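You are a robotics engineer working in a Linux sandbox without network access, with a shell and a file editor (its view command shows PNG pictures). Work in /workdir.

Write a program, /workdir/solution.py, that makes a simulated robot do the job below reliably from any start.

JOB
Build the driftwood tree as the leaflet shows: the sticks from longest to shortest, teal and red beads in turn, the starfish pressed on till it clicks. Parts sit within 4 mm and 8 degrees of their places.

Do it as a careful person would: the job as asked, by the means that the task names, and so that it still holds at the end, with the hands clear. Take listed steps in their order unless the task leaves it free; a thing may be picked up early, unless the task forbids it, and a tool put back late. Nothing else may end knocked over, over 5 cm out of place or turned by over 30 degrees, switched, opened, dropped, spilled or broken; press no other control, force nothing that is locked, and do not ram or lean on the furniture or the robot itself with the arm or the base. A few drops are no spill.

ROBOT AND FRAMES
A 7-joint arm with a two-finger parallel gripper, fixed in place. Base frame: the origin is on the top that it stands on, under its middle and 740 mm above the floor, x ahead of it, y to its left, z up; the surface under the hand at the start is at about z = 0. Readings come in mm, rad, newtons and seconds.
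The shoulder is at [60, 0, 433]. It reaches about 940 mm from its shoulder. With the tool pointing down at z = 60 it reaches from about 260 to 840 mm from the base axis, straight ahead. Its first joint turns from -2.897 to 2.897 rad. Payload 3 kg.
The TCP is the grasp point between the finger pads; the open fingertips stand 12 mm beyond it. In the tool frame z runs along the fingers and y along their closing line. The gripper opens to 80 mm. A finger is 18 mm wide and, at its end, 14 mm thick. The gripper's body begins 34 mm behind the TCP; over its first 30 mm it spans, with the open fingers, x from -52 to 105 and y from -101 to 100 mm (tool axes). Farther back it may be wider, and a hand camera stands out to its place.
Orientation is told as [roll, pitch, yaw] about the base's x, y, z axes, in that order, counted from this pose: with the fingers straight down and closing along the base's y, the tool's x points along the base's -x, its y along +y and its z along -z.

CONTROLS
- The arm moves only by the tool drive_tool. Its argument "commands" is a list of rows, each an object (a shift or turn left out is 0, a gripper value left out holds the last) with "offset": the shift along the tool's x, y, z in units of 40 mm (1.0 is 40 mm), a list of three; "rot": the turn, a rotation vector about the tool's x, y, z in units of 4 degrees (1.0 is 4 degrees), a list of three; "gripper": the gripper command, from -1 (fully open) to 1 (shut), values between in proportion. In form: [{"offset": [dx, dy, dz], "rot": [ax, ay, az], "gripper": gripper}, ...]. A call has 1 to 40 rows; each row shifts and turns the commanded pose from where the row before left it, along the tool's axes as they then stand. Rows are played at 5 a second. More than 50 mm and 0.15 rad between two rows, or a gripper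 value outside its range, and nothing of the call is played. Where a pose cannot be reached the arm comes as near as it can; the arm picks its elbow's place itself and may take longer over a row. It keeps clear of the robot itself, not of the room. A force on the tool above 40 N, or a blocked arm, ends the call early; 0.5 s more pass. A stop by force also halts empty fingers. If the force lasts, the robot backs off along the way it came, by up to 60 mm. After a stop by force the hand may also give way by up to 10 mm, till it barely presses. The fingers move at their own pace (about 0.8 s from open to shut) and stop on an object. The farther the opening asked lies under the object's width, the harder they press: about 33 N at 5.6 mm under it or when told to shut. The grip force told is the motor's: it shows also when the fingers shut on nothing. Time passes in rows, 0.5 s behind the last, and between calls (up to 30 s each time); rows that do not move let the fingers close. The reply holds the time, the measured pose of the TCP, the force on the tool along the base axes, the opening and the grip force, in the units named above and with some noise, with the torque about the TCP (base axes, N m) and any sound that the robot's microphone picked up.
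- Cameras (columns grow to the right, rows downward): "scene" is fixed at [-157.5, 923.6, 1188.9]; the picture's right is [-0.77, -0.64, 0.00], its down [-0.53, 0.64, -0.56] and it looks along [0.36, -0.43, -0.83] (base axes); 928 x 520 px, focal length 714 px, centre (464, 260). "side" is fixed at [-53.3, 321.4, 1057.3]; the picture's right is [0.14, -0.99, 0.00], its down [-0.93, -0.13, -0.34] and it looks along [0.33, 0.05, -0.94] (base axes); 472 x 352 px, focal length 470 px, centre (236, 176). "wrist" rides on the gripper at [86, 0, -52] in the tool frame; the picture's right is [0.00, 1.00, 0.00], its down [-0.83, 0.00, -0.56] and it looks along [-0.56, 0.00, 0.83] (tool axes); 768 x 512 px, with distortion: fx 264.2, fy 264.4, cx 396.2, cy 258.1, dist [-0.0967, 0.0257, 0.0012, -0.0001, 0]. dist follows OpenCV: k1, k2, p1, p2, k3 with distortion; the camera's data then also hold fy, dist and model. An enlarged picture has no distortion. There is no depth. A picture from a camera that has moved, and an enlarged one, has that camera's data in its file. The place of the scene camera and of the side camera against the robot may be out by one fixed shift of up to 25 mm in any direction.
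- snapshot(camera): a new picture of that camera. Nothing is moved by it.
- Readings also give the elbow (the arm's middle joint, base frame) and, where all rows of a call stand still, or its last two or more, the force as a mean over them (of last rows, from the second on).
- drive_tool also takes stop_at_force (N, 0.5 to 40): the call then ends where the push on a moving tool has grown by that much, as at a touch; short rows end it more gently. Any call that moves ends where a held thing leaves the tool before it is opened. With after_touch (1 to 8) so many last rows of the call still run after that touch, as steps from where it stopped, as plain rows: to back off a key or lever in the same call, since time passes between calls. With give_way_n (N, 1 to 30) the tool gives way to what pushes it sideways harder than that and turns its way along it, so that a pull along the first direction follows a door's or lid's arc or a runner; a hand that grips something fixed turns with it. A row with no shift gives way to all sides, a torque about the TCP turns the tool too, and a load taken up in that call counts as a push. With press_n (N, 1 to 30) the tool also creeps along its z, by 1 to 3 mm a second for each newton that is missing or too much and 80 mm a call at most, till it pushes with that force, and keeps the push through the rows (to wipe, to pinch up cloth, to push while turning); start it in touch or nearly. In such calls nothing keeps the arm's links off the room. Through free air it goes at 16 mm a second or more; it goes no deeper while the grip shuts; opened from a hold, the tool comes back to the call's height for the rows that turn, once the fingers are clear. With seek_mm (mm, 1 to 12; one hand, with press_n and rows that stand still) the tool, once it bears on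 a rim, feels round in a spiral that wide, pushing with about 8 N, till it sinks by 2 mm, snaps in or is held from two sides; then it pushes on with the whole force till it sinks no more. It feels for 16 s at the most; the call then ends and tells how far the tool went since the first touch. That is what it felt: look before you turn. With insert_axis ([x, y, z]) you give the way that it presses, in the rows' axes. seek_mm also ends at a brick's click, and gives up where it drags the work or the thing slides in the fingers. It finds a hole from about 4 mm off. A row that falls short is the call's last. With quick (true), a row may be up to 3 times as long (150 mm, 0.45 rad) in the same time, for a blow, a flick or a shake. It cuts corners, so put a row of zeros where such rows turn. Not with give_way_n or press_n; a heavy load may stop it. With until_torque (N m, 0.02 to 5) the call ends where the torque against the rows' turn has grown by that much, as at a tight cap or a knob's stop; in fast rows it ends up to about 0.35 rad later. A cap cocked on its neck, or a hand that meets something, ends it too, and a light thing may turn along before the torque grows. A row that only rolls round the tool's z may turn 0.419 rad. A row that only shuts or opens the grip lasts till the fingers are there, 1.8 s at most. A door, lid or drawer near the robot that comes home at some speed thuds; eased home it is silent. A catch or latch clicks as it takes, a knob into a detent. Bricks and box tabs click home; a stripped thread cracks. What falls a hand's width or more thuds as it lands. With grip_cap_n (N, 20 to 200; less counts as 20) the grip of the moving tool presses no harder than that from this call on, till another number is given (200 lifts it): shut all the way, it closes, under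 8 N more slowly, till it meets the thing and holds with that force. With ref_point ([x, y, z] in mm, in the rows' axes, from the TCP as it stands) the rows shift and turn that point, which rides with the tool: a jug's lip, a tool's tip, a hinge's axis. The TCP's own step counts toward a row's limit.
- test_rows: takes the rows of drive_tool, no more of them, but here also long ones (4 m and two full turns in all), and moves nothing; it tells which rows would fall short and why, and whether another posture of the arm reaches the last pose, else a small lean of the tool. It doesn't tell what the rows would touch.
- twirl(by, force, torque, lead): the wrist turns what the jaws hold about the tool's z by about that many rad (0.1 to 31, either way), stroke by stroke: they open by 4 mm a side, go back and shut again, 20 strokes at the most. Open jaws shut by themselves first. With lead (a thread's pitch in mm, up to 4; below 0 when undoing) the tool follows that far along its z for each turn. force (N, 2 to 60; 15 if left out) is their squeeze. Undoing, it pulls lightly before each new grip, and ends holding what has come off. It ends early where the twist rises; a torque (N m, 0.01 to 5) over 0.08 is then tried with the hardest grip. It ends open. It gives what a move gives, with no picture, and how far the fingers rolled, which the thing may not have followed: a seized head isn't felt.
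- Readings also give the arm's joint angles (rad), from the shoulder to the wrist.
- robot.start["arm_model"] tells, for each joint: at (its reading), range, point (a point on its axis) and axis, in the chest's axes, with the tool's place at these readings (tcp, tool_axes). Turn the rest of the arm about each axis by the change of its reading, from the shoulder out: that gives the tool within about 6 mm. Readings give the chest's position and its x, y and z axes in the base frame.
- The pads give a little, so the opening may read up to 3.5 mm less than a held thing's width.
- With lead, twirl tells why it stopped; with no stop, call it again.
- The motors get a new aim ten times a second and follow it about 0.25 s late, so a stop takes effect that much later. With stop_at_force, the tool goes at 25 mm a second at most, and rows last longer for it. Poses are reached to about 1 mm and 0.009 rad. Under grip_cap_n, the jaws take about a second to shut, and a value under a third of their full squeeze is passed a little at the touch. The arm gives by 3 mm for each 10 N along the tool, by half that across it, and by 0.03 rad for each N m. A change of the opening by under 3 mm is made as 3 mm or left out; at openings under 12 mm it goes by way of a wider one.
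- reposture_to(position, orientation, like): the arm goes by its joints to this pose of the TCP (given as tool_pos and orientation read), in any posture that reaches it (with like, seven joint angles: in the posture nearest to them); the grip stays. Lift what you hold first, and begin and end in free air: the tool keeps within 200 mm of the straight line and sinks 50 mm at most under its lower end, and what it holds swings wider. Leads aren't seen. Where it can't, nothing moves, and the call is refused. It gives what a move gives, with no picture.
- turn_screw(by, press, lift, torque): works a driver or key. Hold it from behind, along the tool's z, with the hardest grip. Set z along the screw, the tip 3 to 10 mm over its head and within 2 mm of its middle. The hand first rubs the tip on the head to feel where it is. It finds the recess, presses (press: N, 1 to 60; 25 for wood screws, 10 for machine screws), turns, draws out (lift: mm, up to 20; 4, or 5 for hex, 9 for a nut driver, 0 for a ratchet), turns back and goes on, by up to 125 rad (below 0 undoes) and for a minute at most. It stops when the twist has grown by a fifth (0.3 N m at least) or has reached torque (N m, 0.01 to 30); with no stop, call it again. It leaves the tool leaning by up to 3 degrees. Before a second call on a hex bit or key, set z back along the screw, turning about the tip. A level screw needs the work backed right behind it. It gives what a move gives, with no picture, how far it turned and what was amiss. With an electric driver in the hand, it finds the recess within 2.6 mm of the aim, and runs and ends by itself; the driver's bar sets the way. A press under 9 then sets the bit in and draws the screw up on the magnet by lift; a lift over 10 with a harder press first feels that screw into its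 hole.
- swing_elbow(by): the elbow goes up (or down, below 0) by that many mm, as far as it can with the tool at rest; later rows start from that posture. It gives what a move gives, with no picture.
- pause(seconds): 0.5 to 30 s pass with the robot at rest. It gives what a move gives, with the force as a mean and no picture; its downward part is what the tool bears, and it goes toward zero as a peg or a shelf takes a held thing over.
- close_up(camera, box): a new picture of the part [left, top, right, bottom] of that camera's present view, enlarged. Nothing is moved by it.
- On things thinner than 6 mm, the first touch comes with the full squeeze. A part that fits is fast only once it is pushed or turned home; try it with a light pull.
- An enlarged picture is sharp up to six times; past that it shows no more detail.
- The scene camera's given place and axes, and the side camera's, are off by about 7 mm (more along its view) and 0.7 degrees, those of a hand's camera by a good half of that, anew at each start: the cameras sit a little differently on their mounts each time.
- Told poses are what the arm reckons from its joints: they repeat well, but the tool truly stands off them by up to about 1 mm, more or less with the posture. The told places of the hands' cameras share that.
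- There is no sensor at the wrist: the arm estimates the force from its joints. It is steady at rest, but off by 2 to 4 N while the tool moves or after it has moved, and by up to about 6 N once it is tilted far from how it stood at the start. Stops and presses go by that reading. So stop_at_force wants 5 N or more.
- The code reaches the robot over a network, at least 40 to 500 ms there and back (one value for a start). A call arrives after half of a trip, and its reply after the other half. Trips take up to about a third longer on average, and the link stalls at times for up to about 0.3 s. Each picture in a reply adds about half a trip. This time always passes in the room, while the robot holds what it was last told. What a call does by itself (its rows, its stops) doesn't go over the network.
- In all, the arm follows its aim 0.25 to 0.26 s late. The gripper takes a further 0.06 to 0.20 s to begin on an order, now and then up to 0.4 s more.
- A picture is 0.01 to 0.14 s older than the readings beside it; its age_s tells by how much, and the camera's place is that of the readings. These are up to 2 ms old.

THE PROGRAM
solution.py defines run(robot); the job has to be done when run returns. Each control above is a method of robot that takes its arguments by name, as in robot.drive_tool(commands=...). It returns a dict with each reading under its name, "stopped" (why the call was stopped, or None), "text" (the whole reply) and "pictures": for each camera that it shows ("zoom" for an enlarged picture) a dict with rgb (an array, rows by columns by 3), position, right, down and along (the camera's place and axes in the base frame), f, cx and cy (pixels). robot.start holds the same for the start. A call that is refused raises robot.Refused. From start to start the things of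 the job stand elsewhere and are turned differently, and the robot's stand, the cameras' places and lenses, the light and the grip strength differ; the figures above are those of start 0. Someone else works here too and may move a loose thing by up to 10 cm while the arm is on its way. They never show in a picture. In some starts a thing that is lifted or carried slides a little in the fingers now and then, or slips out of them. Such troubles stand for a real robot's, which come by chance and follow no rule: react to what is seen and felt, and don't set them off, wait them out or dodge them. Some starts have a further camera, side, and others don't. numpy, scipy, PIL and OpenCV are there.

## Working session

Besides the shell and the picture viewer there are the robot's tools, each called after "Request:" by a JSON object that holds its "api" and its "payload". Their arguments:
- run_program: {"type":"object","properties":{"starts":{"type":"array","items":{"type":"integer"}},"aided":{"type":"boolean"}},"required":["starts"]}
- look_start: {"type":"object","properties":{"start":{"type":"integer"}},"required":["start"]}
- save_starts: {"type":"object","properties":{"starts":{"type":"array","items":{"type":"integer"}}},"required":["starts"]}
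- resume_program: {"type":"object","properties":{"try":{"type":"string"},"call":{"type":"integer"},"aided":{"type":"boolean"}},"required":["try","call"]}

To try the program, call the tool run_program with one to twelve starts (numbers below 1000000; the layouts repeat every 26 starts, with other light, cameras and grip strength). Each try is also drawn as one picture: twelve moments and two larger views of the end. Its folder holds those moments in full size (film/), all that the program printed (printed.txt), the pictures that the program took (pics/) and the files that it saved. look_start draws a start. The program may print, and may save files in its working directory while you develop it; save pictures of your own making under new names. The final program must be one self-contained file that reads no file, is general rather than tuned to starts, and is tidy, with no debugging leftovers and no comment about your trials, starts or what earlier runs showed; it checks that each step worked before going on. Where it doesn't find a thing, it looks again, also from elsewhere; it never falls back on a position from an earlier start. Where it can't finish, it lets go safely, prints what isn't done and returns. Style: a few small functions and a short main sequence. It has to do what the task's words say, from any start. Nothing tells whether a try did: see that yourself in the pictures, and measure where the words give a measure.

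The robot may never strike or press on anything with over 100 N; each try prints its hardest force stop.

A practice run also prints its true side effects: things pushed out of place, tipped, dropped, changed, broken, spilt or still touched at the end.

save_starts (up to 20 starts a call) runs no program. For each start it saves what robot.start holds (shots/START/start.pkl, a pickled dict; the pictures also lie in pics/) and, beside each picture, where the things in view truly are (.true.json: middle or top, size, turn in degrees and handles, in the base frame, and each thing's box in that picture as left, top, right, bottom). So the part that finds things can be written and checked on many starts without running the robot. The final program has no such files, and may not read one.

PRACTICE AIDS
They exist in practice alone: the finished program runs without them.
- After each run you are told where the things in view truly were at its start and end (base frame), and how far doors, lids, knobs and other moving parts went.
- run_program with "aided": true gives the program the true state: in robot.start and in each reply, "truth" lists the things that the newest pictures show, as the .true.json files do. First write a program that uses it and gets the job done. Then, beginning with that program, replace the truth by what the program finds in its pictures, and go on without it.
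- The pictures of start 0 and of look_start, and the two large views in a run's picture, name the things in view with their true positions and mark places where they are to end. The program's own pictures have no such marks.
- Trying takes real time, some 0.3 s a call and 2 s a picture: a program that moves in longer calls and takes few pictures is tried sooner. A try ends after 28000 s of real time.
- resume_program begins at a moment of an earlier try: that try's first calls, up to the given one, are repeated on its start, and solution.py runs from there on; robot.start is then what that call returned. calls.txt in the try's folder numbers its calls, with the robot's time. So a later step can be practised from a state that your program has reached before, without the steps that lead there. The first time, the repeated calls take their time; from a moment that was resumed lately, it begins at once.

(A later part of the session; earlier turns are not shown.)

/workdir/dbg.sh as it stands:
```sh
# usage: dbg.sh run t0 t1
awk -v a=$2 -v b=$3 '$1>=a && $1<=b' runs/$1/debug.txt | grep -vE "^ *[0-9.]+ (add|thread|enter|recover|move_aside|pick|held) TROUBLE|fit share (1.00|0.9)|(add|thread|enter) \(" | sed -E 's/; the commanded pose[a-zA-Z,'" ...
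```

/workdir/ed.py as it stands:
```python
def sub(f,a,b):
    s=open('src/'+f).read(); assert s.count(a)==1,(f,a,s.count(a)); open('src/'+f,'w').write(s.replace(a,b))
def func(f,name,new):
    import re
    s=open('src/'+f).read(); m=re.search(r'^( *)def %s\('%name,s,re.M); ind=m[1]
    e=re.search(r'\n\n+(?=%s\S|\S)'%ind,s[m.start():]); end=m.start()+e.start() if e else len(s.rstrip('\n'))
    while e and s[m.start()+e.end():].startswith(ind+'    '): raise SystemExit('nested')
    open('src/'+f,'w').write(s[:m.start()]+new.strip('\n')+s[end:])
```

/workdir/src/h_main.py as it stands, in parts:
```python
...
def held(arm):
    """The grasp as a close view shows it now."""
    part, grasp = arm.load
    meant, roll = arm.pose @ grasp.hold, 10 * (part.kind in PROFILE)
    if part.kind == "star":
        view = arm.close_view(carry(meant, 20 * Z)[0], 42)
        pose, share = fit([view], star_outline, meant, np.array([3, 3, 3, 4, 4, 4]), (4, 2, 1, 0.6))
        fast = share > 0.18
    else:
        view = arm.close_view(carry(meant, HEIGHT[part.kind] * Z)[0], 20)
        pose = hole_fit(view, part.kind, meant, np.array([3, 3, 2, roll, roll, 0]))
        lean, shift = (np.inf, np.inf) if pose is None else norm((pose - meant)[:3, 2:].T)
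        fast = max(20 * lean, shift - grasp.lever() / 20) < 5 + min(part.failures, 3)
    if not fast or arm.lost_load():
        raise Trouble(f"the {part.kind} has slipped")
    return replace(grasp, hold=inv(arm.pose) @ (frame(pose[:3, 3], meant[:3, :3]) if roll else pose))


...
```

View /workdir/runs/038_start57/film.png

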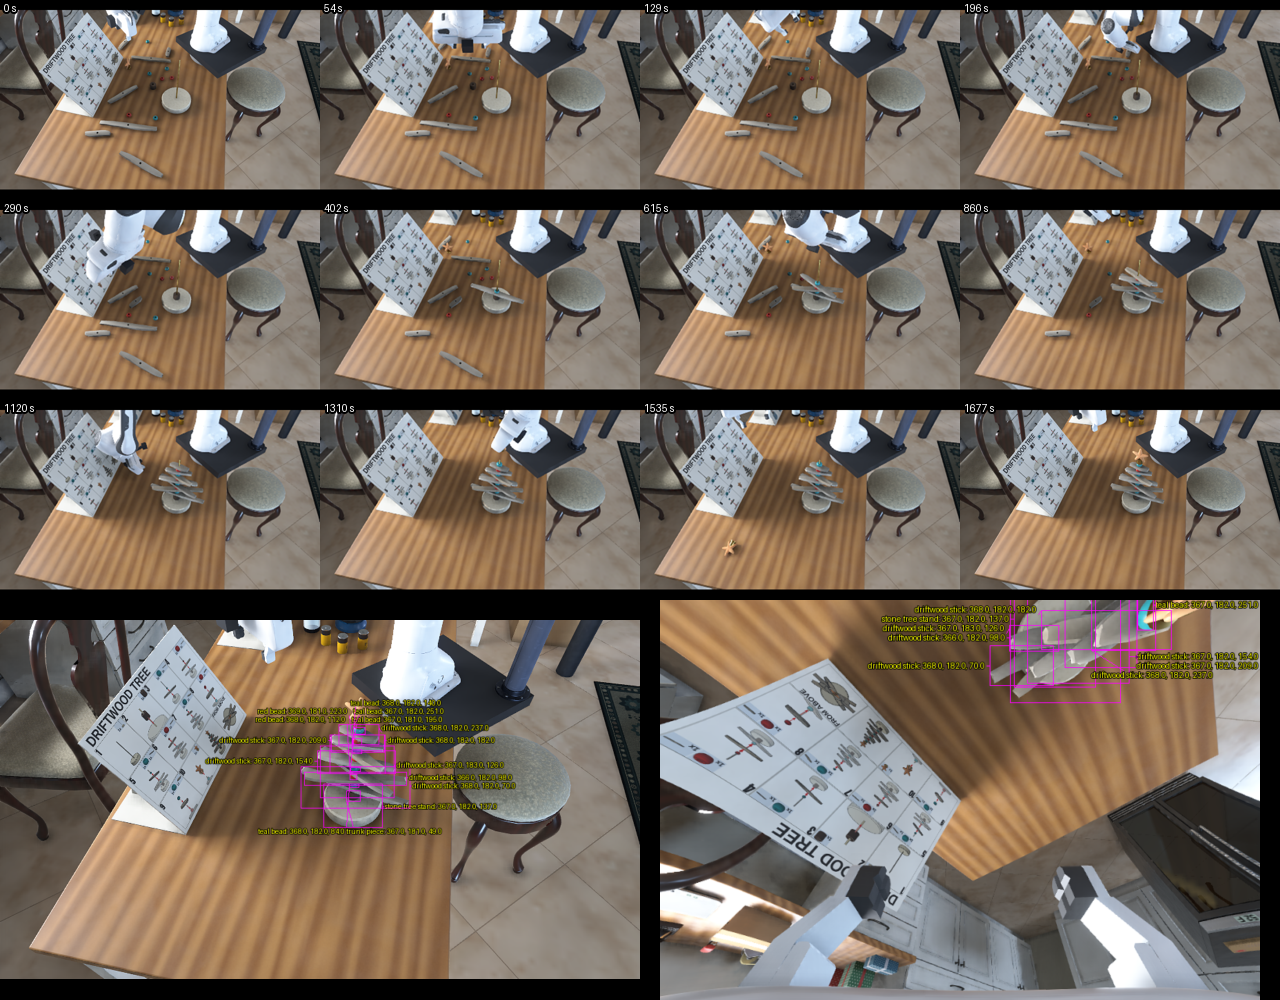

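```bash
cd /workdir && sh dbg.sh 038_start57 1182 1194; sh dbg.sh 038_start57 1242 1255;  sh dbg.sh 038_start57 1306 1312; sh dbg.sh 038_start57 1468 1482; cat lg.py; python3 lg.py 038_start57 '[148,151,155,158,162,197]' 3
```

```text
 1182.3 pick True [v 147]
 1189.6    fit share 0.20 shift [ 0.51  0.69 -1.71] turn [ 0.8 -0.7  1.8]
 1189.6 held <grasp at [ 0.3 -0.2 43.7] rv [ 18.8  21.1 -87. ] w 10.9> [v 148]
 1193.0    fit share 0.89 shift [ 0.07  0.02 -0.43] turn [0. 0. 0.]
 1193.0 rod_fit () -> [367.52 181.82] [v 150]
 1193.0    fit share 0.14 shift [ 0.62 -0.32  1.99] turn [ 1.5 -1.   2.6]
 1242.9 pick True [v 154]
 1250.7    fit share 0.20 shift [ 0.32  0.42 -1.99] turn [ 1. -1.  2.]
 1250.7 held <grasp at [ 0.5 -0.1 44. ] rv [ 18.3  20.9 -86.8] w 10.9> [v 155]
 1254.0 rod_fit () -> [367.53 181.43] [v 157]
 1254.0    fit share 0.18 shift [-0.41 -0.15 -2.05] turn [ 0.9 -0.9  2.1]
 1306.3 pick True [v 161]
 1311.5    fit share 0.17 shift [-1.89  0.87 -3.84] turn [-0.1  5.4 -6.3]
 1468.2    fit share 0.41 shift [ 2.92 -2.05  0.2 ] turn [-2.5 -4.8  1.5]
 1468.2 measured <star [578.9  65. ] -79> [v 179]
 1478.9    reply stopped in row 12: the held thing left the tool[576.1, 66.3, 294.7] [-1.4, 0.7, 0.7] 0.0 []
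import pickle,cv2,numpy as np,glob,sys
def log(run):
    L=pickle.load(open(glob.glob(f'runs/{run}*/log.pkl')[0] if '_' not in run else f'runs/{run}/log.pkl','rb'))
    return L
def view(C,L,i):
    p,gap,mount,pose=L['views'][i]; p=dict(p); p['rgb']=cv2.imdecode(p['rgb'],1); return C.View(p,gap,mount)
def overlay(L,i,w=480):
    p=L['views'][i][0]; im=cv2.imdecode(p['rgb'],1).copy()
    for c in L['calls']:
        if c[0]=='fit' and c[1]-c[2]<i<=c[1]:
            for u,v in c[5][i-c[1]+c[2]-1]: cv2.circle(im,(int(u*8),int(v*8)),12,(0,255,0),-1,cv2.LINE_AA,3)
    im=cv2.resize(im,(w,w*2//3),interpolation=cv2.INTER_AREA); cv2.putText(im,str(i),(5,20),0,.6,(255,255,0),2); return im
if __name__=='__main__':
    import dev
    L=log(sys.argv[1]); ids=list(eval(sys.argv[2])); cols=int(sys.argv[3]) if len(sys.argv)>3 else 3
    dev.show('a',[overlay(L,i,1440//max(cols,2)) for i in ids],cols)
```

View /workdir/view/a.png

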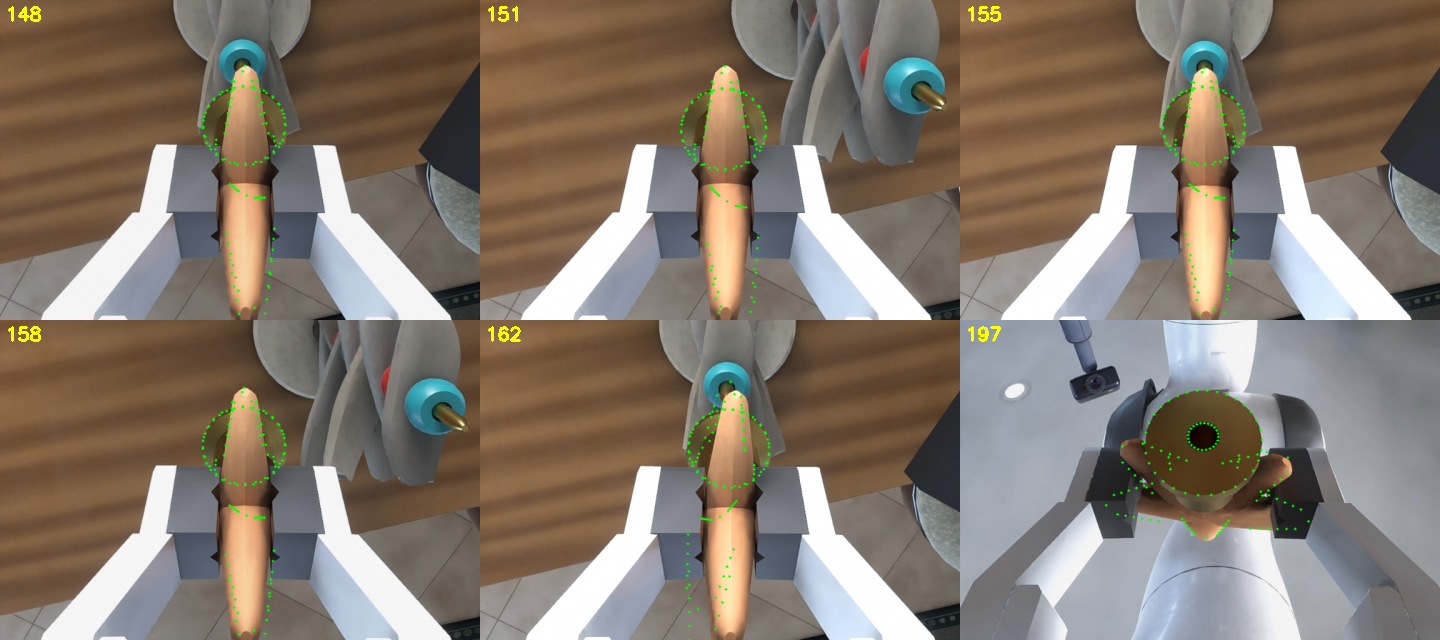

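```bash
cd /workdir && for f in runs/0[23]*/debug.txt; do awk -v f=$f '/fit share/{l=$0} /held \(\) -> .* w (9|1[0-2])\.[0-9]>/{print f, l, $NF} /held TROUBLE the star/{print f, l, "TROUBLE"}' $f; done | sed 's/runs.//; s/.debug.txt//' | cut -c1-130
```

```text
020_start25  1086.4    fit share 0.30 shift [0.53 0.01 0.31] turn [0.3 0.3 1.1] 130]
020_start25  1094.5    fit share 0.33 shift [-0.02  0.41 -0.58] turn [0.1 0.5 0.7] 134]
020_start25  1160.5    fit share 0.31 shift [0.63 0.05 0.92] turn [0.5 0.3 0.3] 141]
020_start25  1169.8    fit share 0.33 shift [ 0.15 -0.08 -0.46] turn [0.4 0.4 0.3] 145]
020_start25  1173.2    fit share 0.27 shift [-0.19  0.49  1.02] turn [1.  0.9 0.7] 148]
020_start25  1180.8    fit share 0.32 shift [0.25 0.23 0.13] turn [1.1 1.2 0.2] 149]
020_start25  1188.3    fit share 0.33 shift [ 0.1   0.5  -0.76] turn [1.3 1.4 0. ] 150]
020_start25  1192.9    fit share 0.33 shift [ 0.05  0.01 -0.96] turn [ 0.9  1.1 -0. ] 151]
020_start25  1200.0    fit share 0.34 shift [-0.21  0.51 -0.54] turn [1.3 1.3 0.1] 152]
020_start25  1263.9    fit share 0.33 shift [-0.16  1.35 -3.39] turn [0.2 0.6 1.1] 156]
020_start25  1273.2    fit share 0.25 shift [ 2.04 -1.38  4.66] turn [-0.6 -0.4  3.4] 160]
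020_start25  1458.6    fit share 0.29 shift [-0.2   1.5  -1.81] turn [1.8 0.4 1.7] 181]
020_start25  1467.0    fit share 0.34 shift [ 0.45  0.97 -1.09] turn [ 0.3 -0.2  0.2] 185]
020_start25  1530.9    fit share 0.31 shift [ 0.14  0.57 -0.87] turn [ 0.8  0.8 -0.1] 192]
020_start25  1538.9    fit share 0.33 shift [-0.47  0.58 -1.49] turn [ 1.   1.2 -0.5] 196]
020_start25  1602.9    fit share 0.32 shift [ 2.71 -2.21  3.2 ] turn [1.1 0.2 1.5] 203]
020_start25  1611.1    fit share 0.29 shift [ 2.63 -2.64  3.4 ] turn [1.  0.3 1.6] 207]
020_start25  1790.0    fit share 0.28 shift [-0.54  0.99 -1.68] turn [ 0.2  0.1 -0.4] 228]
020_start25  1798.0    fit share 0.35 shift [-0.22 -0.08  0.37] turn [1.3 1.5 0. ] 232]
020_start25  1860.3    fit share 0.28 shift [-0.09  0.48  0.24] turn [ 2.3  2.3 -1.8] 239]
020_start25  1863.8    fit share 0.27 shift [-0.34  0.22  2.  ] turn [ 2.4  2.4 -1.1] 242]
020_start25  1870.6    fit share 0.30 shift [-0.06  0.64 -0.68] turn [ 2.7  2.5 -1.8] 243]
020_start25  1877.5    fit share 0.30 shift [0.02 0.44 0.09] turn [ 2.3  2.3 -1.6] 244]
020_start25  1884.4    fit share 0.32 shift [-0.25  0.71 -1.7 ] turn [ 2.   2.2 -1.8] 245]
020_start25  1891.5    fit share 0.33 shift [ 0.1   0.39 -0.27] turn [ 2.1  2.4 -1.6] 246]
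020_start25  1953.5    fit share 0.35 shift [-0.23  0.88 -1.02] turn [ 1.7  1.6 -1.2] 250]
020_start25  1962.6    fit share 0.32 shift [-0.37  1.3  -1.1 ] turn [ 1.8  1.7 -1. ] 254]
020_start25  2144.3    fit share 0.25 shift [ 0.92  0.37 -0.17] turn [ 1.2 -0.4  1.9] 275]
020_start25  2153.1    fit share 0.31 shift [0.63 0.29 0.36] turn [0.9 0.7 0.2] 279]
020_start25  2217.9    fit share 0.21 shift [-2.45 -0.55 -0.08] turn [-2.4  1.1  0.6] 286]
020_start25  2226.9    fit share 0.22 shift [-0.43 -1.4   3.78] turn [-2.2  0.6  1. ] 290]
020_start25  2291.5    fit share 0.22 shift [0.97 0.94 3.88] turn [7.5 4.7 0. ] 297]
020_start25  2295.1    fit share 0.20 shift [-2.59  3.13 -8.81] turn [-1.1 -0.1  1.7] 300]
024_start15  1142.4    fit share 0.32 shift [ 0.13 -0.28  1.14] turn [0.8 1.2 0. ] 128]
024_start15  1146.8    fit share 0.30 shift [-0.53  0.2   0.95] turn [2.3 1.4 1.4] 131]
024_start77  1085.8    fit share 0.22 shift [-0.58  0.95 -2.39] turn [ 1.7 -1.1  2.5] 130]
024_start77  1089.3    fit share 0.19 shift [-1.32  1.2  -4.17] turn [ 2.7 -1.8  5.4] 133]
035_start31  1565.1    fit share 0.17 shift [-0.1  -0.34 -2.45] turn [ 1.4 -0.2 -0.6] TROUBLE
038_start41  1077.1    fit share 0.33 shift [ 0.26 -1.35  2.06] turn [ 1.   0.6 -0.4] 138]
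038_start41  1081.2    fit share 0.30 shift [-0.7  -0.18  1.41] turn [ 0.5  2.6 -2.8] 141]
038_start57  1189.6    fit share 0.20 shift [ 0.51  0.69 -1.71] turn [ 0.8 -0.7  1.8] 148]
038_start57  1193.0    fit share 0.14 shift [ 0.62 -0.32  1.99] turn [ 1.5 -1.   2.6] TROUBLE
038_start57  1250.7    fit share 0.20 shift [ 0.32  0.42 -1.99] turn [ 1. -1.  2.] 155]
038_start57  1254.0    fit share 0.18 shift [-0.41 -0.15 -2.05] turn [ 0.9 -0.9  2.1] TROUBLE
038_start57  1311.5    fit share 0.17 shift [-1.89  0.87 -3.84] turn [-0.1  5.4 -6.3] TROUBLE
```

```bash
cd /workdir && python3 - <<'E'
from ed import *
sub('h_main.py',"fast = share > 0.18","fast = share > (0.18 if part.lying else 0.11)")
E
sh build.sh dev
```

```text
(no output)
```

Request:
{"api": "run_program", "payload": {"starts": [105,107,110,113,125,114,116,117,120,121,129,126]}}

```text
start 105: the program ran to its end; ended at 1400 s after 692 calls; force stops 0; side effects: none; picture: runs/039_start105/film.png
truly, at the start (base frame, mm): stone tree stand middle [94.0, 386.0, 137.0], turned -163.0 degrees; trunk piece middle [243.0, 29.0, 14.0], turned -63.0 degrees; driftwood stick middle [214.0, 557.0, 8.0], turned 0.0 degrees; teal bead middle [307.0, 211.0, 7.0], turned -78.0 degrees; driftwood stick middle [248.0, 131.0, 8.0], turned -2.0 degrees; red bead middle [191.0, 44.0, 7.0], turned 65.0 degrees; driftwood stick middle [186.0, 742.0, 8.0], turned -153.0 degrees; teal bead middle [401.0, 363.0, 7.0], turned 134.0 degrees; driftwood stick middle [342.0, 456.0, 8.0], turned -156.0 degrees; red bead middle [394.0, 214.0, 7.0], turned 91.0 degrees; driftwood stick middle [437.0, 117.0, 8.0], turned -101.0 degrees; teal bead middle [215.0, 435.0, 7.0], turned 175.0 degrees; driftwood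 stick middle [312.0, 635.0, 8.0], turned 13.0 degrees; red bead middle [401.0, 275.0, 7.0], turned -144.0 degrees; driftwood stick middle [357.0, -2.0, 8.0], turned -87.0 degrees; teal bead middle [186.0, 261.0, 7.0], turned 14.0 degrees
truly, at the end (base frame, mm): stone tree stand middle [94.0, 386.0, 137.0], turned -163.0 degrees; trunk piece middle [94.0, 386.0, 49.0], turned -4.0 degrees; driftwood stick middle [94.0, 386.0, 70.0], turned 73.0 degrees; teal bead middle [93.0, 387.0, 195.0], turned 25.0 degrees; driftwood stick middle [94.0, 387.0, 98.0], turned 97.0 degrees; red bead middle [94.0, 386.0, 223.0], turned 151.0 degrees; driftwood stick middle [93.0, 387.0, 126.0], turned 53.0 degrees; teal bead middle [94.0, 385.0, 251.0], turned 26.0 degrees; driftwood stick middle [94.0, 386.0, 154.0], turned -94.0 degrees; red bead middle [94.0, 387.0, 168.0], turned 7.0 degrees; driftwood stick middle [94.0, 385.0, 182.0], turned 50.0 degrees; teal bead middle [94.0, 385.0, 84.0], turned -158.0 degrees; driftwood stick middle [93.0, 385.0, 209.0], turned 91.0 degrees; red bead middle [94.0, 386.0, 112.0], turned 124.0 degrees; driftwood stick middle [94.0, 385.0, 237.0], turned 66.0 degrees; teal bead middle [94.0, 387.0, 140.0], turned 94.0 degrees
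Trying again: the stick is not where it was seen.
Trying again: the rod is not where it was seen.
The tree is built.

start 107: the program ran to its end; ended at 1199 s after 715 calls; force stops 0; side effects: none; picture: runs/039_start107/film.png
truly, at the start (base frame, mm): stone tree stand middle [310.0, 395.0, 137.0], turned -88.0 degrees; trunk piece middle [389.0, 199.0, 14.0], turned 117.0 degrees; driftwood stick middle [296.0, 574.0, 8.0], turned 1.0 degrees; teal bead middle [507.0, 110.0, 7.0], turned 125.0 degrees; driftwood stick middle [226.0, 141.0, 8.0], turned -1.0 degrees; red bead middle [423.0, 349.0, 7.0], turned 145.0 degrees; driftwood stick middle [226.0, 664.0, 8.0], turned -21.0 degrees; teal bead middle [336.0, 269.0, 7.0], turned 175.0 degrees; driftwood stick middle [323.0, 515.0, 8.0], turned 2.0 degrees; red bead middle [408.0, 276.0, 7.0], turned -53.0 degrees; driftwood stick middle [298.0, 41.0, 8.0], turned 27.0 degrees; teal bead middle [369.0, -41.0, 7.0], turned 118.0 degrees; driftwood stick middle [394.0, 690.0, 8.0], turned -8.0 degrees; red bead middle [156.0, 238.0, 7.0], turned 65.0 degrees; driftwood stick middle [194.0, -78.0, 8.0], turned -179.0 degrees; teal bead middle [194.0, 494.0, 7.0], turned -125.0 degrees
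truly, at the end (base frame, mm): stone tree stand middle [310.0, 395.0, 137.0], turned -88.0 degrees; trunk piece middle [309.0, 395.0, 49.0], turned 127.0 degrees; driftwood stick middle [310.0, 395.0, 70.0], turned -155.0 degrees; teal bead middle [311.0, 395.0, 195.0], turned 149.0 degrees; driftwood stick middle [310.0, 395.0, 98.0], turned 48.0 degrees; red bead middle [309.0, 395.0, 112.0], turned -148.0 degrees; driftwood stick middle [310.0, 394.0, 126.0], turned -175.0 degrees; teal bead middle [310.0, 395.0, 84.0], turned -102.0 degrees; driftwood stick middle [310.0, 394.0, 154.0], turned -142.0 degrees; red bead middle [309.0, 396.0, 168.0], turned 18.0 degrees; driftwood stick middle [310.0, 395.0, 182.0], turned 2.0 degrees; teal bead middle [310.0, 395.0, 251.0], turned -174.0 degrees; driftwood stick middle [310.0, 395.0, 209.0], turned -138.0 degrees; red bead middle [310.0, 396.0, 223.0], turned 30.0 degrees; driftwood stick middle [309.0, 394.0, 237.0], turned -163.0 degrees; teal bead middle [309.0, 395.0, 140.0], turned -148.0 degrees
Trying again: the arm was stopped: stopped in row 9: the held thing left the tool; the commanded pose is now the measured one.
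Trying again: the arm was stopped: stopped in row 7: the held thing left the tool; the commanded pose is now the measured one.
Trying again: the arm was stopped: stopped in row 18: the held thing left the tool; the commanded pose is now the measured one.
The tree is built.

start 110: the program ran to its end; ended at 1283 s after 711 calls; force stops 0; side effects: none; picture: runs/039_start110/film.png
truly, at the start (base frame, mm): stone tree stand middle [354.0, -327.0, 137.0], turned 116.0 degrees; trunk piece middle [461.0, -516.0, 14.0], turned -146.0 degrees; driftwood stick middle [281.0, -199.0, 8.0], turned 2.0 degrees; teal bead middle [189.0, -360.0, 7.0], turned -142.0 degrees; driftwood stick middle [552.0, -646.0, 8.0], turned -69.0 degrees; red bead middle [209.0, -263.0, 7.0], turned -144.0 degrees; driftwood stick middle [435.0, -45.0, 8.0], turned -97.0 degrees; teal bead middle [255.0, -480.0, 7.0], turned -130.0 degrees; driftwood stick middle [200.0, -94.0, 8.0], turned 140.0 degrees; red bead middle [154.0, -722.0, 7.0], turned 171.0 degrees; driftwood stick middle [244.0, -620.0, 8.0], turned -60.0 degrees; teal bead middle [143.0, -289.0, 7.0], turned -108.0 degrees; driftwood stick middle [317.0, 39.0, 8.0], turned 10.0 degrees; red bead middle [403.0, -549.0, 7.0], turned 70.0 degrees; driftwood stick middle [353.0, -652.0, 8.0], turned -17.0 degrees; teal bead middle [363.0, -120.0, 7.0], turned 54.0 degrees
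truly, at the end (base frame, mm): stone tree stand middle [354.0, -327.0, 137.0], turned 116.0 degrees; trunk piece middle [354.0, -326.0, 49.0], turned -78.0 degrees; driftwood stick middle [354.0, -328.0, 70.0], turned 35.0 degrees; teal bead middle [354.0, -327.0, 84.0], turned -46.0 degrees; driftwood stick middle [354.0, -327.0, 98.0], turned 60.0 degrees; red bead middle [354.0, -327.0, 112.0], turned -111.0 degrees; driftwood stick middle [354.0, -327.0, 126.0], turned -163.0 degrees; teal bead middle [353.0, -327.0, 140.0], turned -109.0 degrees; driftwood stick middle [353.0, -326.0, 154.0], turned 50.0 degrees; red bead middle [354.0, -327.0, 223.0], turned -59.0 degrees; driftwood stick middle [356.0, -327.0, 182.0], turned 14.0 degrees; teal bead middle [354.0, -327.0, 251.0], turned -85.0 degrees; driftwood stick middle [355.0, -327.0, 209.0], turned -128.0 degrees; red bead middle [355.0, -326.0, 168.0], turned 139.0 degrees; driftwood stick middle [355.0, -327.0, 237.0], turned -150.0 degrees; teal bead middle [354.0, -327.0, 195.0], turned -31.0 degrees
Trying again: the arm was stopped: stopped in row 7: the held thing left the tool; the commanded pose is now the measured one.
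Trying again: the arm was stopped: stopped in row 16: the held thing left the tool; the commanded pose is now the measured one.
The tree is built.

start 113: the program ran to its end; ended at 1235 s after 663 calls; force stops 0; side effects: none; picture: runs/039_start113/film.png
truly, at the start (base frame, mm): stone tree stand middle [525.0, 1.0, 137.0], turned -111.0 degrees; trunk piece middle [518.0, -310.0, 14.0], turned -50.0 degrees; driftwood stick middle [648.0, 210.0, 8.0], turned -59.0 degrees; teal bead middle [302.0, 26.0, 7.0], turned -105.0 degrees; driftwood stick middle [257.0, -92.0, 8.0], turned -46.0 degrees; red bead middle [467.0, -283.0, 7.0], turned -109.0 degrees; driftwood stick middle [744.0, 333.0, 8.0], turned -102.0 degrees; teal bead middle [318.0, 82.0, 7.0], turned -75.0 degrees; driftwood stick middle [555.0, 177.0, 8.0], turned -40.0 degrees; red bead middle [387.0, 59.0, 7.0], turned -16.0 degrees; driftwood stick middle [283.0, -191.0, 8.0], turned -42.0 degrees; teal bead middle [95.0, -156.0, 7.0], turned -180.0 degrees; driftwood stick middle [428.0, 150.0, 8.0], turned -175.0 degrees; red bead middle [261.0, 69.0, 7.0], turned -129.0 degrees; driftwood stick middle [368.0, -267.0, 8.0], turned 57.0 degrees; teal bead middle [393.0, -54.0, 7.0], turned 58.0 degrees
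truly, at the end (base frame, mm): stone tree stand middle [525.0, 1.0, 137.0], turned -111.0 degrees; trunk piece middle [525.0, 0.0, 49.0], turned 24.0 degrees; driftwood stick middle [524.0, 0.0, 70.0], turned -82.0 degrees; teal bead middle [524.0, 0.0, 195.0], turned -129.0 degrees; driftwood stick middle [525.0, 1.0, 98.0], turned -59.0 degrees; red bead middle [524.0, 1.0, 223.0], turned -44.0 degrees; driftwood stick middle [525.0, 0.0, 126.0], turned 77.0 degrees; teal bead middle [525.0, 1.0, 140.0], turned -154.0 degrees; driftwood stick middle [524.0, -1.0, 154.0], turned 110.0 degrees; red bead middle [524.0, 1.0, 112.0], turned -151.0 degrees; driftwood stick middle [526.0, 1.0, 182.0], turned 73.0 degrees; teal bead middle [525.0, 0.0, 251.0], turned -83.0 degrees; driftwood stick middle [524.0, 1.0, 209.0], turned 113.0 degrees; red bead middle [525.0, 0.0, 168.0], turned -123.0 degrees; driftwood stick middle [524.0, 0.0, 237.0], turned 91.0 degrees; teal bead middle [525.0, 1.0, 84.0], turned 161.0 degrees
Trying again: the arm was stopped: stopped in row 5: the held thing left the tool; the commanded pose is now the measured one.
The tree is built.

start 125: the program ran to its end; ended at 2119 s after 985 calls; force stops 0; side effects: none; picture: runs/039_start125/film.png
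truly, at the start (base frame, mm): stone tree stand middle [331.0, 300.0, 137.0], turned -92.0 degrees; trunk piece middle [447.0, 357.0, 14.0], turned 116.0 degrees; driftwood stick middle [313.0, 474.0, 8.0], turned -1.0 degrees; teal bead middle [315.0, -132.0, 7.0], turned -174.0 degrees; driftwood stick middle [246.0, 31.0, 8.0], turned -4.0 degrees; red bead middle [196.0, 108.0, 7.0], turned -116.0 degrees; driftwood stick middle [393.0, 675.0, 8.0], turned -159.0 degrees; teal bead middle [175.0, 248.0, 7.0], turned -158.0 degrees; driftwood stick middle [301.0, 404.0, 8.0], turned 0.0 degrees; red bead middle [314.0, 90.0, 7.0], turned -20.0 degrees; driftwood stick middle [218.0, -116.0, 8.0], turned -72.0 degrees; teal bead middle [529.0, 129.0, 7.0], turned -56.0 degrees; driftwood stick middle [336.0, 556.0, 8.0], turned 3.0 degrees; red bead middle [318.0, -61.0, 7.0], turned -117.0 degrees; driftwood stick middle [423.0, 5.0, 8.0], turned -11.0 degrees; teal bead middle [444.0, 76.0, 7.0], turned -166.0 degrees
truly, at the end (base frame, mm): stone tree stand middle [331.0, 300.0, 137.0], turned -92.0 degrees; trunk piece middle [331.0, 300.0, 49.0], turned -166.0 degrees; driftwood stick middle [331.0, 299.0, 70.0], turned 37.0 degrees; teal bead middle [333.0, 300.0, 251.0], turned 171.0 degrees; driftwood stick middle [332.0, 300.0, 98.0], turned 60.0 degrees; red bead middle [331.0, 300.0, 168.0], turned -67.0 degrees; driftwood stick middle [332.0, 300.0, 126.0], turned 17.0 degrees; teal bead middle [332.0, 299.0, 195.0], turned -167.0 degrees; driftwood stick middle [332.0, 301.0, 154.0], turned -130.0 degrees; red bead middle [332.0, 300.0, 112.0], turned 1.0 degrees; driftwood stick middle [332.0, 299.0, 182.0], turned 14.0 degrees; teal bead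 middle [331.0, 299.0, 140.0], turned 57.0 degrees; driftwood stick middle [331.0, 300.0, 209.0], turned 54.0 degrees; red bead middle [331.0, 299.0, 223.0], turned -66.0 degrees; driftwood stick middle [331.0, 300.0, 237.0], turned 30.0 degrees; teal bead middle [332.0, 300.0, 84.0], turned -84.0 degrees
Trying again: the arm was stopped: stopped in row 16: the held thing left the tool; the commanded pose is now the measured one.
Trying again: the teal is not where it was seen.
Trying again: the arm was stopped: stopped in row 16: the held thing left the tool; the commanded pose is now the measured one.
Trying again: the rod is not where it was seen.
Trying again: the arm was stopped: stopped in row 16: the held thing left the tool; the commanded pose is now the measured one.
Trying again: the hand cannot get at the star.
Trying again: the hand cannot get at the star.
Trying again: the hand cannot get at the star.
Trying again: the hand cannot get at the star.
Trying again: the hand cannot get at the star.
Trying again: the hand cannot get at the star.
Trying again: the hand cannot get at the star.
Trying again: the hand cannot get at the star.
Trying again: the hand cannot get at the star.
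Trying again: the hand cannot get at the star.
Trying again: the hand cannot get at the star.
Trying again: the hand cannot get at the star.
Not done: star, the starfish's click

start 114: the program ran to its end; ended at 1096 s after 691 calls; force stops 0; side effects: none; picture: runs/039_start114/film.png
truly, at the start (base frame, mm): stone tree stand middle [310.0, -287.0, 137.0], turned 178.0 degrees; trunk piece middle [314.0, -461.0, 14.0], turned 142.0 degrees; driftwood stick middle [520.0, -321.0, 8.0], turned -87.0 degrees; teal bead middle [423.0, -160.0, 7.0], turned 172.0 degrees; driftwood stick middle [80.0, -432.0, 8.0], turned 79.0 degrees; red bead middle [381.0, -426.0, 7.0], turned 25.0 degrees; driftwood stick middle [680.0, -397.0, 8.0], turned -113.0 degrees; teal bead middle [202.0, -299.0, 7.0], turned 81.0 degrees; driftwood stick middle [444.0, -319.0, 8.0], turned -103.0 degrees; red bead middle [260.0, -414.0, 7.0], turned -109.0 degrees; driftwood stick middle [-39.0, -503.0, 8.0], turned -99.0 degrees; teal bead middle [348.0, -177.0, 7.0], turned -3.0 degrees; driftwood stick middle [581.0, -184.0, 8.0], turned -91.0 degrees; red bead middle [200.0, -355.0, 7.0], turned -120.0 degrees; driftwood stick middle [-95.0, -310.0, 8.0], turned 152.0 degrees; teal bead middle [111.0, -197.0, 7.0], turned 81.0 degrees
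truly, at the end (base frame, mm): stone tree stand middle [310.0, -287.0, 137.0], turned 178.0 degrees; trunk piece middle [310.0, -287.0, 49.0], turned -176.0 degrees; driftwood stick middle [310.0, -288.0, 70.0], turned -48.0 degrees; teal bead middle [309.0, -287.0, 195.0], turned 154.0 degrees; driftwood stick middle [309.0, -288.0, 98.0], turned -24.0 degrees; red bead middle [309.0, -287.0, 168.0], turned 82.0 degrees; driftwood stick middle [309.0, -288.0, 126.0], turned 113.0 degrees; teal bead middle [310.0, -287.0, 84.0], turned 167.0 degrees; driftwood stick middle [309.0, -286.0, 154.0], turned 146.0 degrees; red bead middle [311.0, -287.0, 112.0], turned -82.0 degrees; driftwood stick middle [309.0, -287.0, 182.0], turned -71.0 degrees; teal bead middle [310.0, -287.0, 140.0], turned -96.0 degrees; driftwood stick middle [309.0, -287.0, 209.0], turned -30.0 degrees; red bead middle [310.0, -286.0, 223.0], turned -68.0 degrees; driftwood stick middle [309.0, -286.0, 237.0], turned -53.0 degrees; teal bead middle [309.0, -287.0, 251.0], turned 154.0 degrees
Trying again: the arm was stopped: stopped in row 19: the held thing left the tool; the commanded pose is now the measured one.
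Trying again: the arm was stopped: stopped in row 6: the held thing left the tool; the commanded pose is now the measured one.
Trying again: the red has slipped.
The tree is built.

start 116: the program ran to its end; ended at 1048 s after 634 calls; force stops 0; side effects: none; picture: runs/039_start116/film.png
truly, at the start (base frame, mm): stone tree stand middle [488.0, 49.0, 137.0], turned -135.0 degrees; trunk piece middle [310.0, -329.0, 14.0], turned -76.0 degrees; driftwood stick middle [665.0, 194.0, 8.0], turned -40.0 degrees; teal bead middle [306.0, 103.0, 7.0], turned -149.0 degrees; driftwood stick middle [272.0, -145.0, 8.0], turned -47.0 degrees; red bead middle [555.0, -39.0, 7.0], turned 97.0 degrees; driftwood stick middle [795.0, 278.0, 8.0], turned 166.0 degrees; teal bead middle [192.0, -298.0, 7.0], turned 145.0 degrees; driftwood stick middle [538.0, 180.0, 8.0], turned -62.0 degrees; red bead middle [511.0, -309.0, 7.0], turned -59.0 degrees; driftwood stick middle [200.0, -179.0, 8.0], turned 127.0 degrees; teal bead middle [334.0, 29.0, 7.0], turned -21.0 degrees; driftwood stick middle [603.0, 376.0, 8.0], turned -54.0 degrees; red bead middle [444.0, -242.0, 7.0], turned -114.0 degrees; driftwood stick middle [415.0, -167.0, 8.0], turned 128.0 degrees; teal bead middle [473.0, -75.0, 7.0], turned -147.0 degrees
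truly, at the end (base frame, mm): stone tree stand middle [488.0, 49.0, 137.0], turned -135.0 degrees; trunk piece middle [488.0, 49.0, 49.0], turned -24.0 degrees; driftwood stick middle [488.0, 50.0, 70.0], turned 25.0 degrees; teal bead middle [488.0, 49.0, 195.0], turned 130.0 degrees; driftwood stick middle [488.0, 49.0, 98.0], turned 48.0 degrees; red bead middle [487.0, 49.0, 112.0], turned 123.0 degrees; driftwood stick middle [488.0, 48.0, 126.0], turned 6.0 degrees; teal bead middle [488.0, 49.0, 251.0], turned -162.0 degrees; driftwood stick middle [488.0, 48.0, 154.0], turned -142.0 degrees; red bead middle [487.0, 50.0, 223.0], turned 40.0 degrees; driftwood stick middle [487.0, 49.0, 182.0], turned -178.0 degrees; teal bead middle [489.0, 49.0, 140.0], turned -148.0 degrees; driftwood stick middle [488.0, 49.0, 209.0], turned -138.0 degrees; red bead middle [488.0, 50.0, 168.0], turned -19.0 degrees; driftwood stick middle [488.0, 50.0, 237.0], turned -162.0 degrees; teal bead middle [487.0, 49.0, 84.0], turned -78.0 degrees
The tree is built.

start 117: the program ran to its end; ended at 1524 s after 733 calls; force stops 0; side effects: none; picture: runs/039_start117/film.png
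truly, at the start (base frame, mm): stone tree stand middle [497.0, 67.0, 137.0], turned -136.0 degrees; trunk piece middle [553.0, -100.0, 14.0], turned 156.0 degrees; driftwood stick middle [438.0, 165.0, 8.0], turned 48.0 degrees; teal bead middle [613.0, 29.0, 7.0], turned -131.0 degrees; driftwood stick middle [255.0, -53.0, 8.0], turned 46.0 degrees; red bead middle [397.0, -175.0, 7.0], turned -111.0 degrees; driftwood stick middle [738.0, 312.0, 8.0], turned 130.0 degrees; teal bead middle [359.0, -32.0, 7.0], turned -53.0 degrees; driftwood stick middle [618.0, 161.0, 8.0], turned -33.0 degrees; red bead middle [278.0, 163.0, 7.0], turned 129.0 degrees; driftwood stick middle [407.0, -329.0, 8.0], turned 103.0 degrees; teal bead middle [673.0, 45.0, 7.0], turned -61.0 degrees; driftwood stick middle [709.0, 206.0, 8.0], turned -73.0 degrees; red bead middle [415.0, -67.0, 7.0], turned 72.0 degrees; driftwood stick middle [96.0, -158.0, 8.0], turned 140.0 degrees; teal bead middle [489.0, -268.0, 7.0], turned -42.0 degrees
truly, at the end (base frame, mm): stone tree stand middle [497.0, 67.0, 137.0], turned -136.0 degrees; trunk piece middle [497.0, 66.0, 49.0], turned 68.0 degrees; driftwood stick middle [497.0, 67.0, 70.0], turned 73.0 degrees; teal bead middle [496.0, 67.0, 84.0], turned -100.0 degrees; driftwood stick middle [498.0, 67.0, 98.0], turned 97.0 degrees; red bead middle [225.0, -225.0, 7.0], turned -29.0 degrees; driftwood stick middle [738.0, 312.0, 8.0], turned 130.0 degrees; teal bead middle [359.0, -32.0, 7.0], turned -53.0 degrees; driftwood stick middle [618.0, 161.0, 8.0], turned -33.0 degrees; red bead middle [299.0, -130.0, 7.0], turned 86.0 degrees; driftwood stick middle [407.0, -329.0, 8.0], turned 103.0 degrees; teal bead middle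 [673.0, 45.0, 7.0], turned -61.0 degrees; driftwood stick middle [709.0, 206.0, 8.0], turned -73.0 degrees; red bead middle [530.0, 322.0, 7.0], turned -147.0 degrees; driftwood stick middle [389.0, 302.0, 8.0], turned -136.0 degrees; teal bead middle [489.0, -268.0, 7.0], turned -42.0 degrees
Trying again: the red has slipped.
Trying again: the red has slipped.
Trying again: the red has slipped.
Trying again: the red has slipped.
Trying again: the red has slipped.
Trying again: the red has slipped.
Trying again: the red has slipped.
Trying again: the red has slipped.
Trying again: the red has slipped.
Trying again: the red has slipped.
Trying again: the red has slipped.
Trying again: the red has slipped.
Trying again: the red has slipped.
Not done: red, stick 198, teal, stick 168, red, stick 138, teal, stick 108, red, stick 78, teal, star, the starfish's click

start 120: the program ran to its end; ended at 1302 s after 780 calls; force stops 0; side effects: none; picture: runs/039_start120/film.png
truly, at the start (base frame, mm): stone tree stand middle [289.0, 395.0, 137.0], turned -89.0 degrees; trunk piece middle [401.0, 356.0, 14.0], turned 143.0 degrees; driftwood stick middle [266.0, 572.0, 8.0], turned 0.0 degrees; teal bead middle [313.0, 161.0, 7.0], turned 90.0 degrees; driftwood stick middle [277.0, -57.0, 8.0], turned 88.0 degrees; red bead middle [83.0, 338.0, 7.0], turned -108.0 degrees; driftwood stick middle [307.0, 747.0, 8.0], turned -125.0 degrees; teal bead middle [141.0, 315.0, 7.0], turned -45.0 degrees; driftwood stick middle [259.0, 512.0, 8.0], turned -5.0 degrees; red bead middle [83.0, 452.0, 7.0], turned -3.0 degrees; driftwood stick middle [356.0, 39.0, 8.0], turned -83.0 degrees; teal bead middle [151.0, 444.0, 7.0], turned -25.0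 degrees; driftwood stick middle [103.0, 640.0, 8.0], turned -160.0 degrees; red bead middle [403.0, 148.0, 7.0], turned 5.0 degrees; driftwood stick middle [471.0, 103.0, 8.0], turned 101.0 degrees; teal bead middle [91.0, 284.0, 7.0], turned -95.0 degrees
truly, at the end (base frame, mm): stone tree stand middle [289.0, 395.0, 137.0], turned -89.0 degrees; trunk piece middle [289.0, 394.0, 49.0], turned 5.0 degrees; driftwood stick middle [288.0, 394.0, 70.0], turned 13.0 degrees; teal bead middle [288.0, 394.0, 140.0], turned 141.0 degrees; driftwood stick middle [288.0, 394.0, 98.0], turned -143.0 degrees; red bead middle [290.0, 394.0, 168.0], turned 171.0 degrees; driftwood stick middle [290.0, 395.0, 126.0], turned -7.0 degrees; teal bead middle [289.0, 394.0, 251.0], turned -38.0 degrees; driftwood stick middle [289.0, 395.0, 154.0], turned -153.0 degrees; red bead middle [289.0, 393.0, 112.0], turned -20.0 degrees; driftwood stick middle [289.0, 395.0, 182.0], turned 169.0 degrees; teal bead middle [289.0, 394.0, 84.0], turned -58.0 degrees; driftwood stick middle [289.0, 394.0, 209.0], turned -150.0 degrees; red bead middle [288.0, 395.0, 223.0], turned 62.0 degrees; driftwood stick middle [289.0, 395.0, 237.0], turned -173.0 degrees; teal bead middle [289.0, 395.0, 195.0], turned -88.0 degrees
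Trying again: the stick is not where it was seen.
Trying again: the arm was stopped: stopped in row 4: the held thing left the tool; the commanded pose is now the measured one.
Trying again: the arm was stopped: stopped in row 6: the held thing left the tool; the commanded pose is now the measured one.
The tree is built.

start 121: the program ran to its end; ended at 1494 s after 695 calls; force stops 0; side effects: none; picture: runs/039_start121/film.png
truly, at the start (base frame, mm): stone tree stand middle [326.0, 390.0, 137.0], turned -85.0 degrees; trunk piece middle [283.0, 126.0, 14.0], turned 65.0 degrees; driftwood stick middle [251.0, 549.0, 8.0], turned 0.0 degrees; teal bead middle [346.0, 189.0, 7.0], turned 62.0 degrees; driftwood stick middle [205.0, 389.0, 8.0], turned -92.0 degrees; red bead middle [286.0, 68.0, 7.0], turned -156.0 degrees; driftwood stick middle [202.0, 736.0, 8.0], turned -3.0 degrees; teal bead middle [167.0, -14.0, 7.0], turned -144.0 degrees; driftwood stick middle [179.0, 615.0, 8.0], turned -13.0 degrees; red bead middle [338.0, 79.0, 7.0], turned -167.0 degrees; driftwood stick middle [471.0, 96.0, 8.0], turned 176.0 degrees; teal bead middle [339.0, 286.0, 7.0], turned 78.0 degrees; driftwood stick middle [422.0, 677.0, 8.0], turned -161.0 degrees; red bead middle [450.0, 266.0, 7.0], turned 74.0 degrees; driftwood stick middle [435.0, 184.0, 8.0], turned -61.0 degrees; teal bead middle [235.0, 180.0, 7.0], turned 154.0 degrees
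truly, at the end (base frame, mm): stone tree stand middle [326.0, 390.0, 137.0], turned -85.0 degrees; trunk piece middle [326.0, 390.0, 49.0], turned 56.0 degrees; driftwood stick middle [325.0, 390.0, 70.0], turned -143.0 degrees; teal bead middle [327.0, 391.0, 140.0], turned 175.0 degrees; driftwood stick middle [326.0, 389.0, 98.0], turned -120.0 degrees; red bead middle [326.0, 391.0, 223.0], turned -102.0 degrees; driftwood stick middle [326.0, 389.0, 126.0], turned -163.0 degrees; teal bead middle [326.0, 390.0, 251.0], turned -78.0 degrees; driftwood stick middle [326.0, 389.0, 154.0], turned -131.0 degrees; red bead middle [326.0, 390.0, 168.0], turned -71.0 degrees; driftwood stick middle [327.0, 391.0, 182.0], turned 14.0 degrees; teal bead middle [326.0, 391.0, 84.0], turned -155.0 degrees; driftwood stick middle [327.0, 390.0, 209.0], turned 53.0 degrees; red bead middle [326.0, 391.0, 112.0], turned -24.0 degrees; driftwood stick middle [326.0, 391.0, 237.0], turned -151.0 degrees; teal bead middle [325.0, 391.0, 195.0], turned -110.0 degrees
Trying again: the star is not where it was seen.
The tree is built.

start 129: the program ran to its end; ended at 1116 s after 684 calls; force stops 0; side effects: none; picture: runs/039_start129/film.png
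truly, at the start (base frame, mm): stone tree stand middle [331.0, 336.0, 137.0], turned -87.0 degrees; trunk piece middle [455.0, 293.0, 14.0], turned 27.0 degrees; driftwood stick middle [332.0, 550.0, 8.0], turned 8.0 degrees; teal bead middle [182.0, 417.0, 7.0], turned -178.0 degrees; driftwood stick middle [305.0, 123.0, 8.0], turned 8.0 degrees; red bead middle [208.0, -81.0, 7.0], turned -122.0 degrees; driftwood stick middle [352.0, 634.0, 8.0], turned -175.0 degrees; teal bead middle [210.0, 303.0, 7.0], turned -109.0 degrees; driftwood stick middle [322.0, 458.0, 8.0], turned 3.0 degrees; red bead middle [459.0, 241.0, 7.0], turned -57.0 degrees; driftwood stick middle [294.0, 20.0, 8.0], turned -15.0 degrees; teal bead middle [150.0, 332.0, 7.0], turned 122.0 degrees; driftwood stick middle [247.0, 728.0, 8.0], turned 109.0 degrees; red bead middle [215.0, 235.0, 7.0], turned -27.0 degrees; driftwood stick middle [546.0, 39.0, 8.0], turned 83.0 degrees; teal bead middle [277.0, -148.0, 7.0], turned 47.0 degrees
truly, at the end (base frame, mm): stone tree stand middle [331.0, 336.0, 137.0], turned -87.0 degrees; trunk piece middle [331.0, 336.0, 49.0], turned -81.0 degrees; driftwood stick middle [331.0, 335.0, 70.0], turned 133.0 degrees; teal bead middle [331.0, 336.0, 140.0], turned 107.0 degrees; driftwood stick middle [331.0, 336.0, 98.0], turned -24.0 degrees; red bead middle [331.0, 336.0, 168.0], turned -50.0 degrees; driftwood stick middle [332.0, 336.0, 126.0], turned 113.0 degrees; teal bead middle [331.0, 336.0, 84.0], turned -97.0 degrees; driftwood stick middle [330.0, 337.0, 154.0], turned -34.0 degrees; red bead middle [332.0, 336.0, 223.0], turned -159.0 degrees; driftwood stick middle [331.0, 336.0, 182.0], turned 110.0 degrees; teal bead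 middle [331.0, 337.0, 195.0], turned 19.0 degrees; driftwood stick middle [330.0, 336.0, 209.0], turned 150.0 degrees; red bead middle [332.0, 336.0, 112.0], turned -45.0 degrees; driftwood stick middle [332.0, 336.0, 237.0], turned -54.0 degrees; teal bead middle [332.0, 335.0, 251.0], turned 152.0 degrees
Trying again: the stick is not where it was seen.
The tree is built.

start 126: the program ran to its end; ended at 1123 s after 665 calls; force stops 0; side effects: none; picture: runs/039_start126/film.png
truly, at the start (base frame, mm): stone tree stand middle [360.0, -278.0, 137.0], turned -2.0 degrees; trunk piece middle [288.0, -171.0, 14.0], turned -96.0 degrees; driftwood stick middle [580.0, -300.0, 8.0], turned -87.0 degrees; teal bead middle [355.0, -97.0, 7.0], turned -59.0 degrees; driftwood stick middle [-88.0, -247.0, 8.0], turned 122.0 degrees; red bead middle [203.0, -157.0, 7.0], turned 85.0 degrees; driftwood stick middle [735.0, -366.0, 8.0], turned -170.0 degrees; teal bead middle [142.0, -413.0, 7.0], turned 165.0 degrees; driftwood stick middle [471.0, -224.0, 8.0], turned -95.0 degrees; red bead middle [157.0, -197.0, 7.0], turned 46.0 degrees; driftwood stick middle [59.0, -217.0, 8.0], turned 77.0 degrees; teal bead middle [149.0, -353.0, 7.0], turned -106.0 degrees; driftwood stick middle [737.0, -190.0, 8.0], turned 159.0 degrees; red bead middle [197.0, -424.0, 7.0], turned 52.0 degrees; driftwood stick middle [249.0, -372.0, 8.0], turned -83.0 degrees; teal bead middle [495.0, -353.0, 7.0], turned -96.0 degrees
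truly, at the end (base frame, mm): stone tree stand middle [360.0, -278.0, 137.0], turned -2.0 degrees; trunk piece middle [360.0, -278.0, 49.0], turned 141.0 degrees; driftwood stick middle [361.0, -277.0, 70.0], turned 121.0 degrees; teal bead middle [360.0, -278.0, 140.0], turned -113.0 degrees; driftwood stick middle [360.0, -278.0, 98.0], turned 144.0 degrees; red bead middle [360.0, -278.0, 223.0], turned 106.0 degrees; driftwood stick middle [361.0, -278.0, 126.0], turned -78.0 degrees; teal bead middle [361.0, -278.0, 251.0], turned -144.0 degrees; driftwood stick middle [360.0, -277.0, 154.0], turned 134.0 degrees; red bead middle [361.0, -278.0, 112.0], turned 124.0 degrees; driftwood stick middle [360.0, -278.0, 182.0], turned 98.0 degrees; teal bead middle [360.0, -278.0, 195.0], turned -77.0 degrees; driftwood stick middle [360.0, -278.0, 209.0], turned -42.0 degrees; red bead middle [360.0, -277.0, 168.0], turned 83.0 degrees; driftwood stick middle [360.0, -278.0, 237.0], turned -66.0 degrees; teal bead middle [361.0, -278.0, 84.0], turned -81.0 degrees
The tree is built.
```

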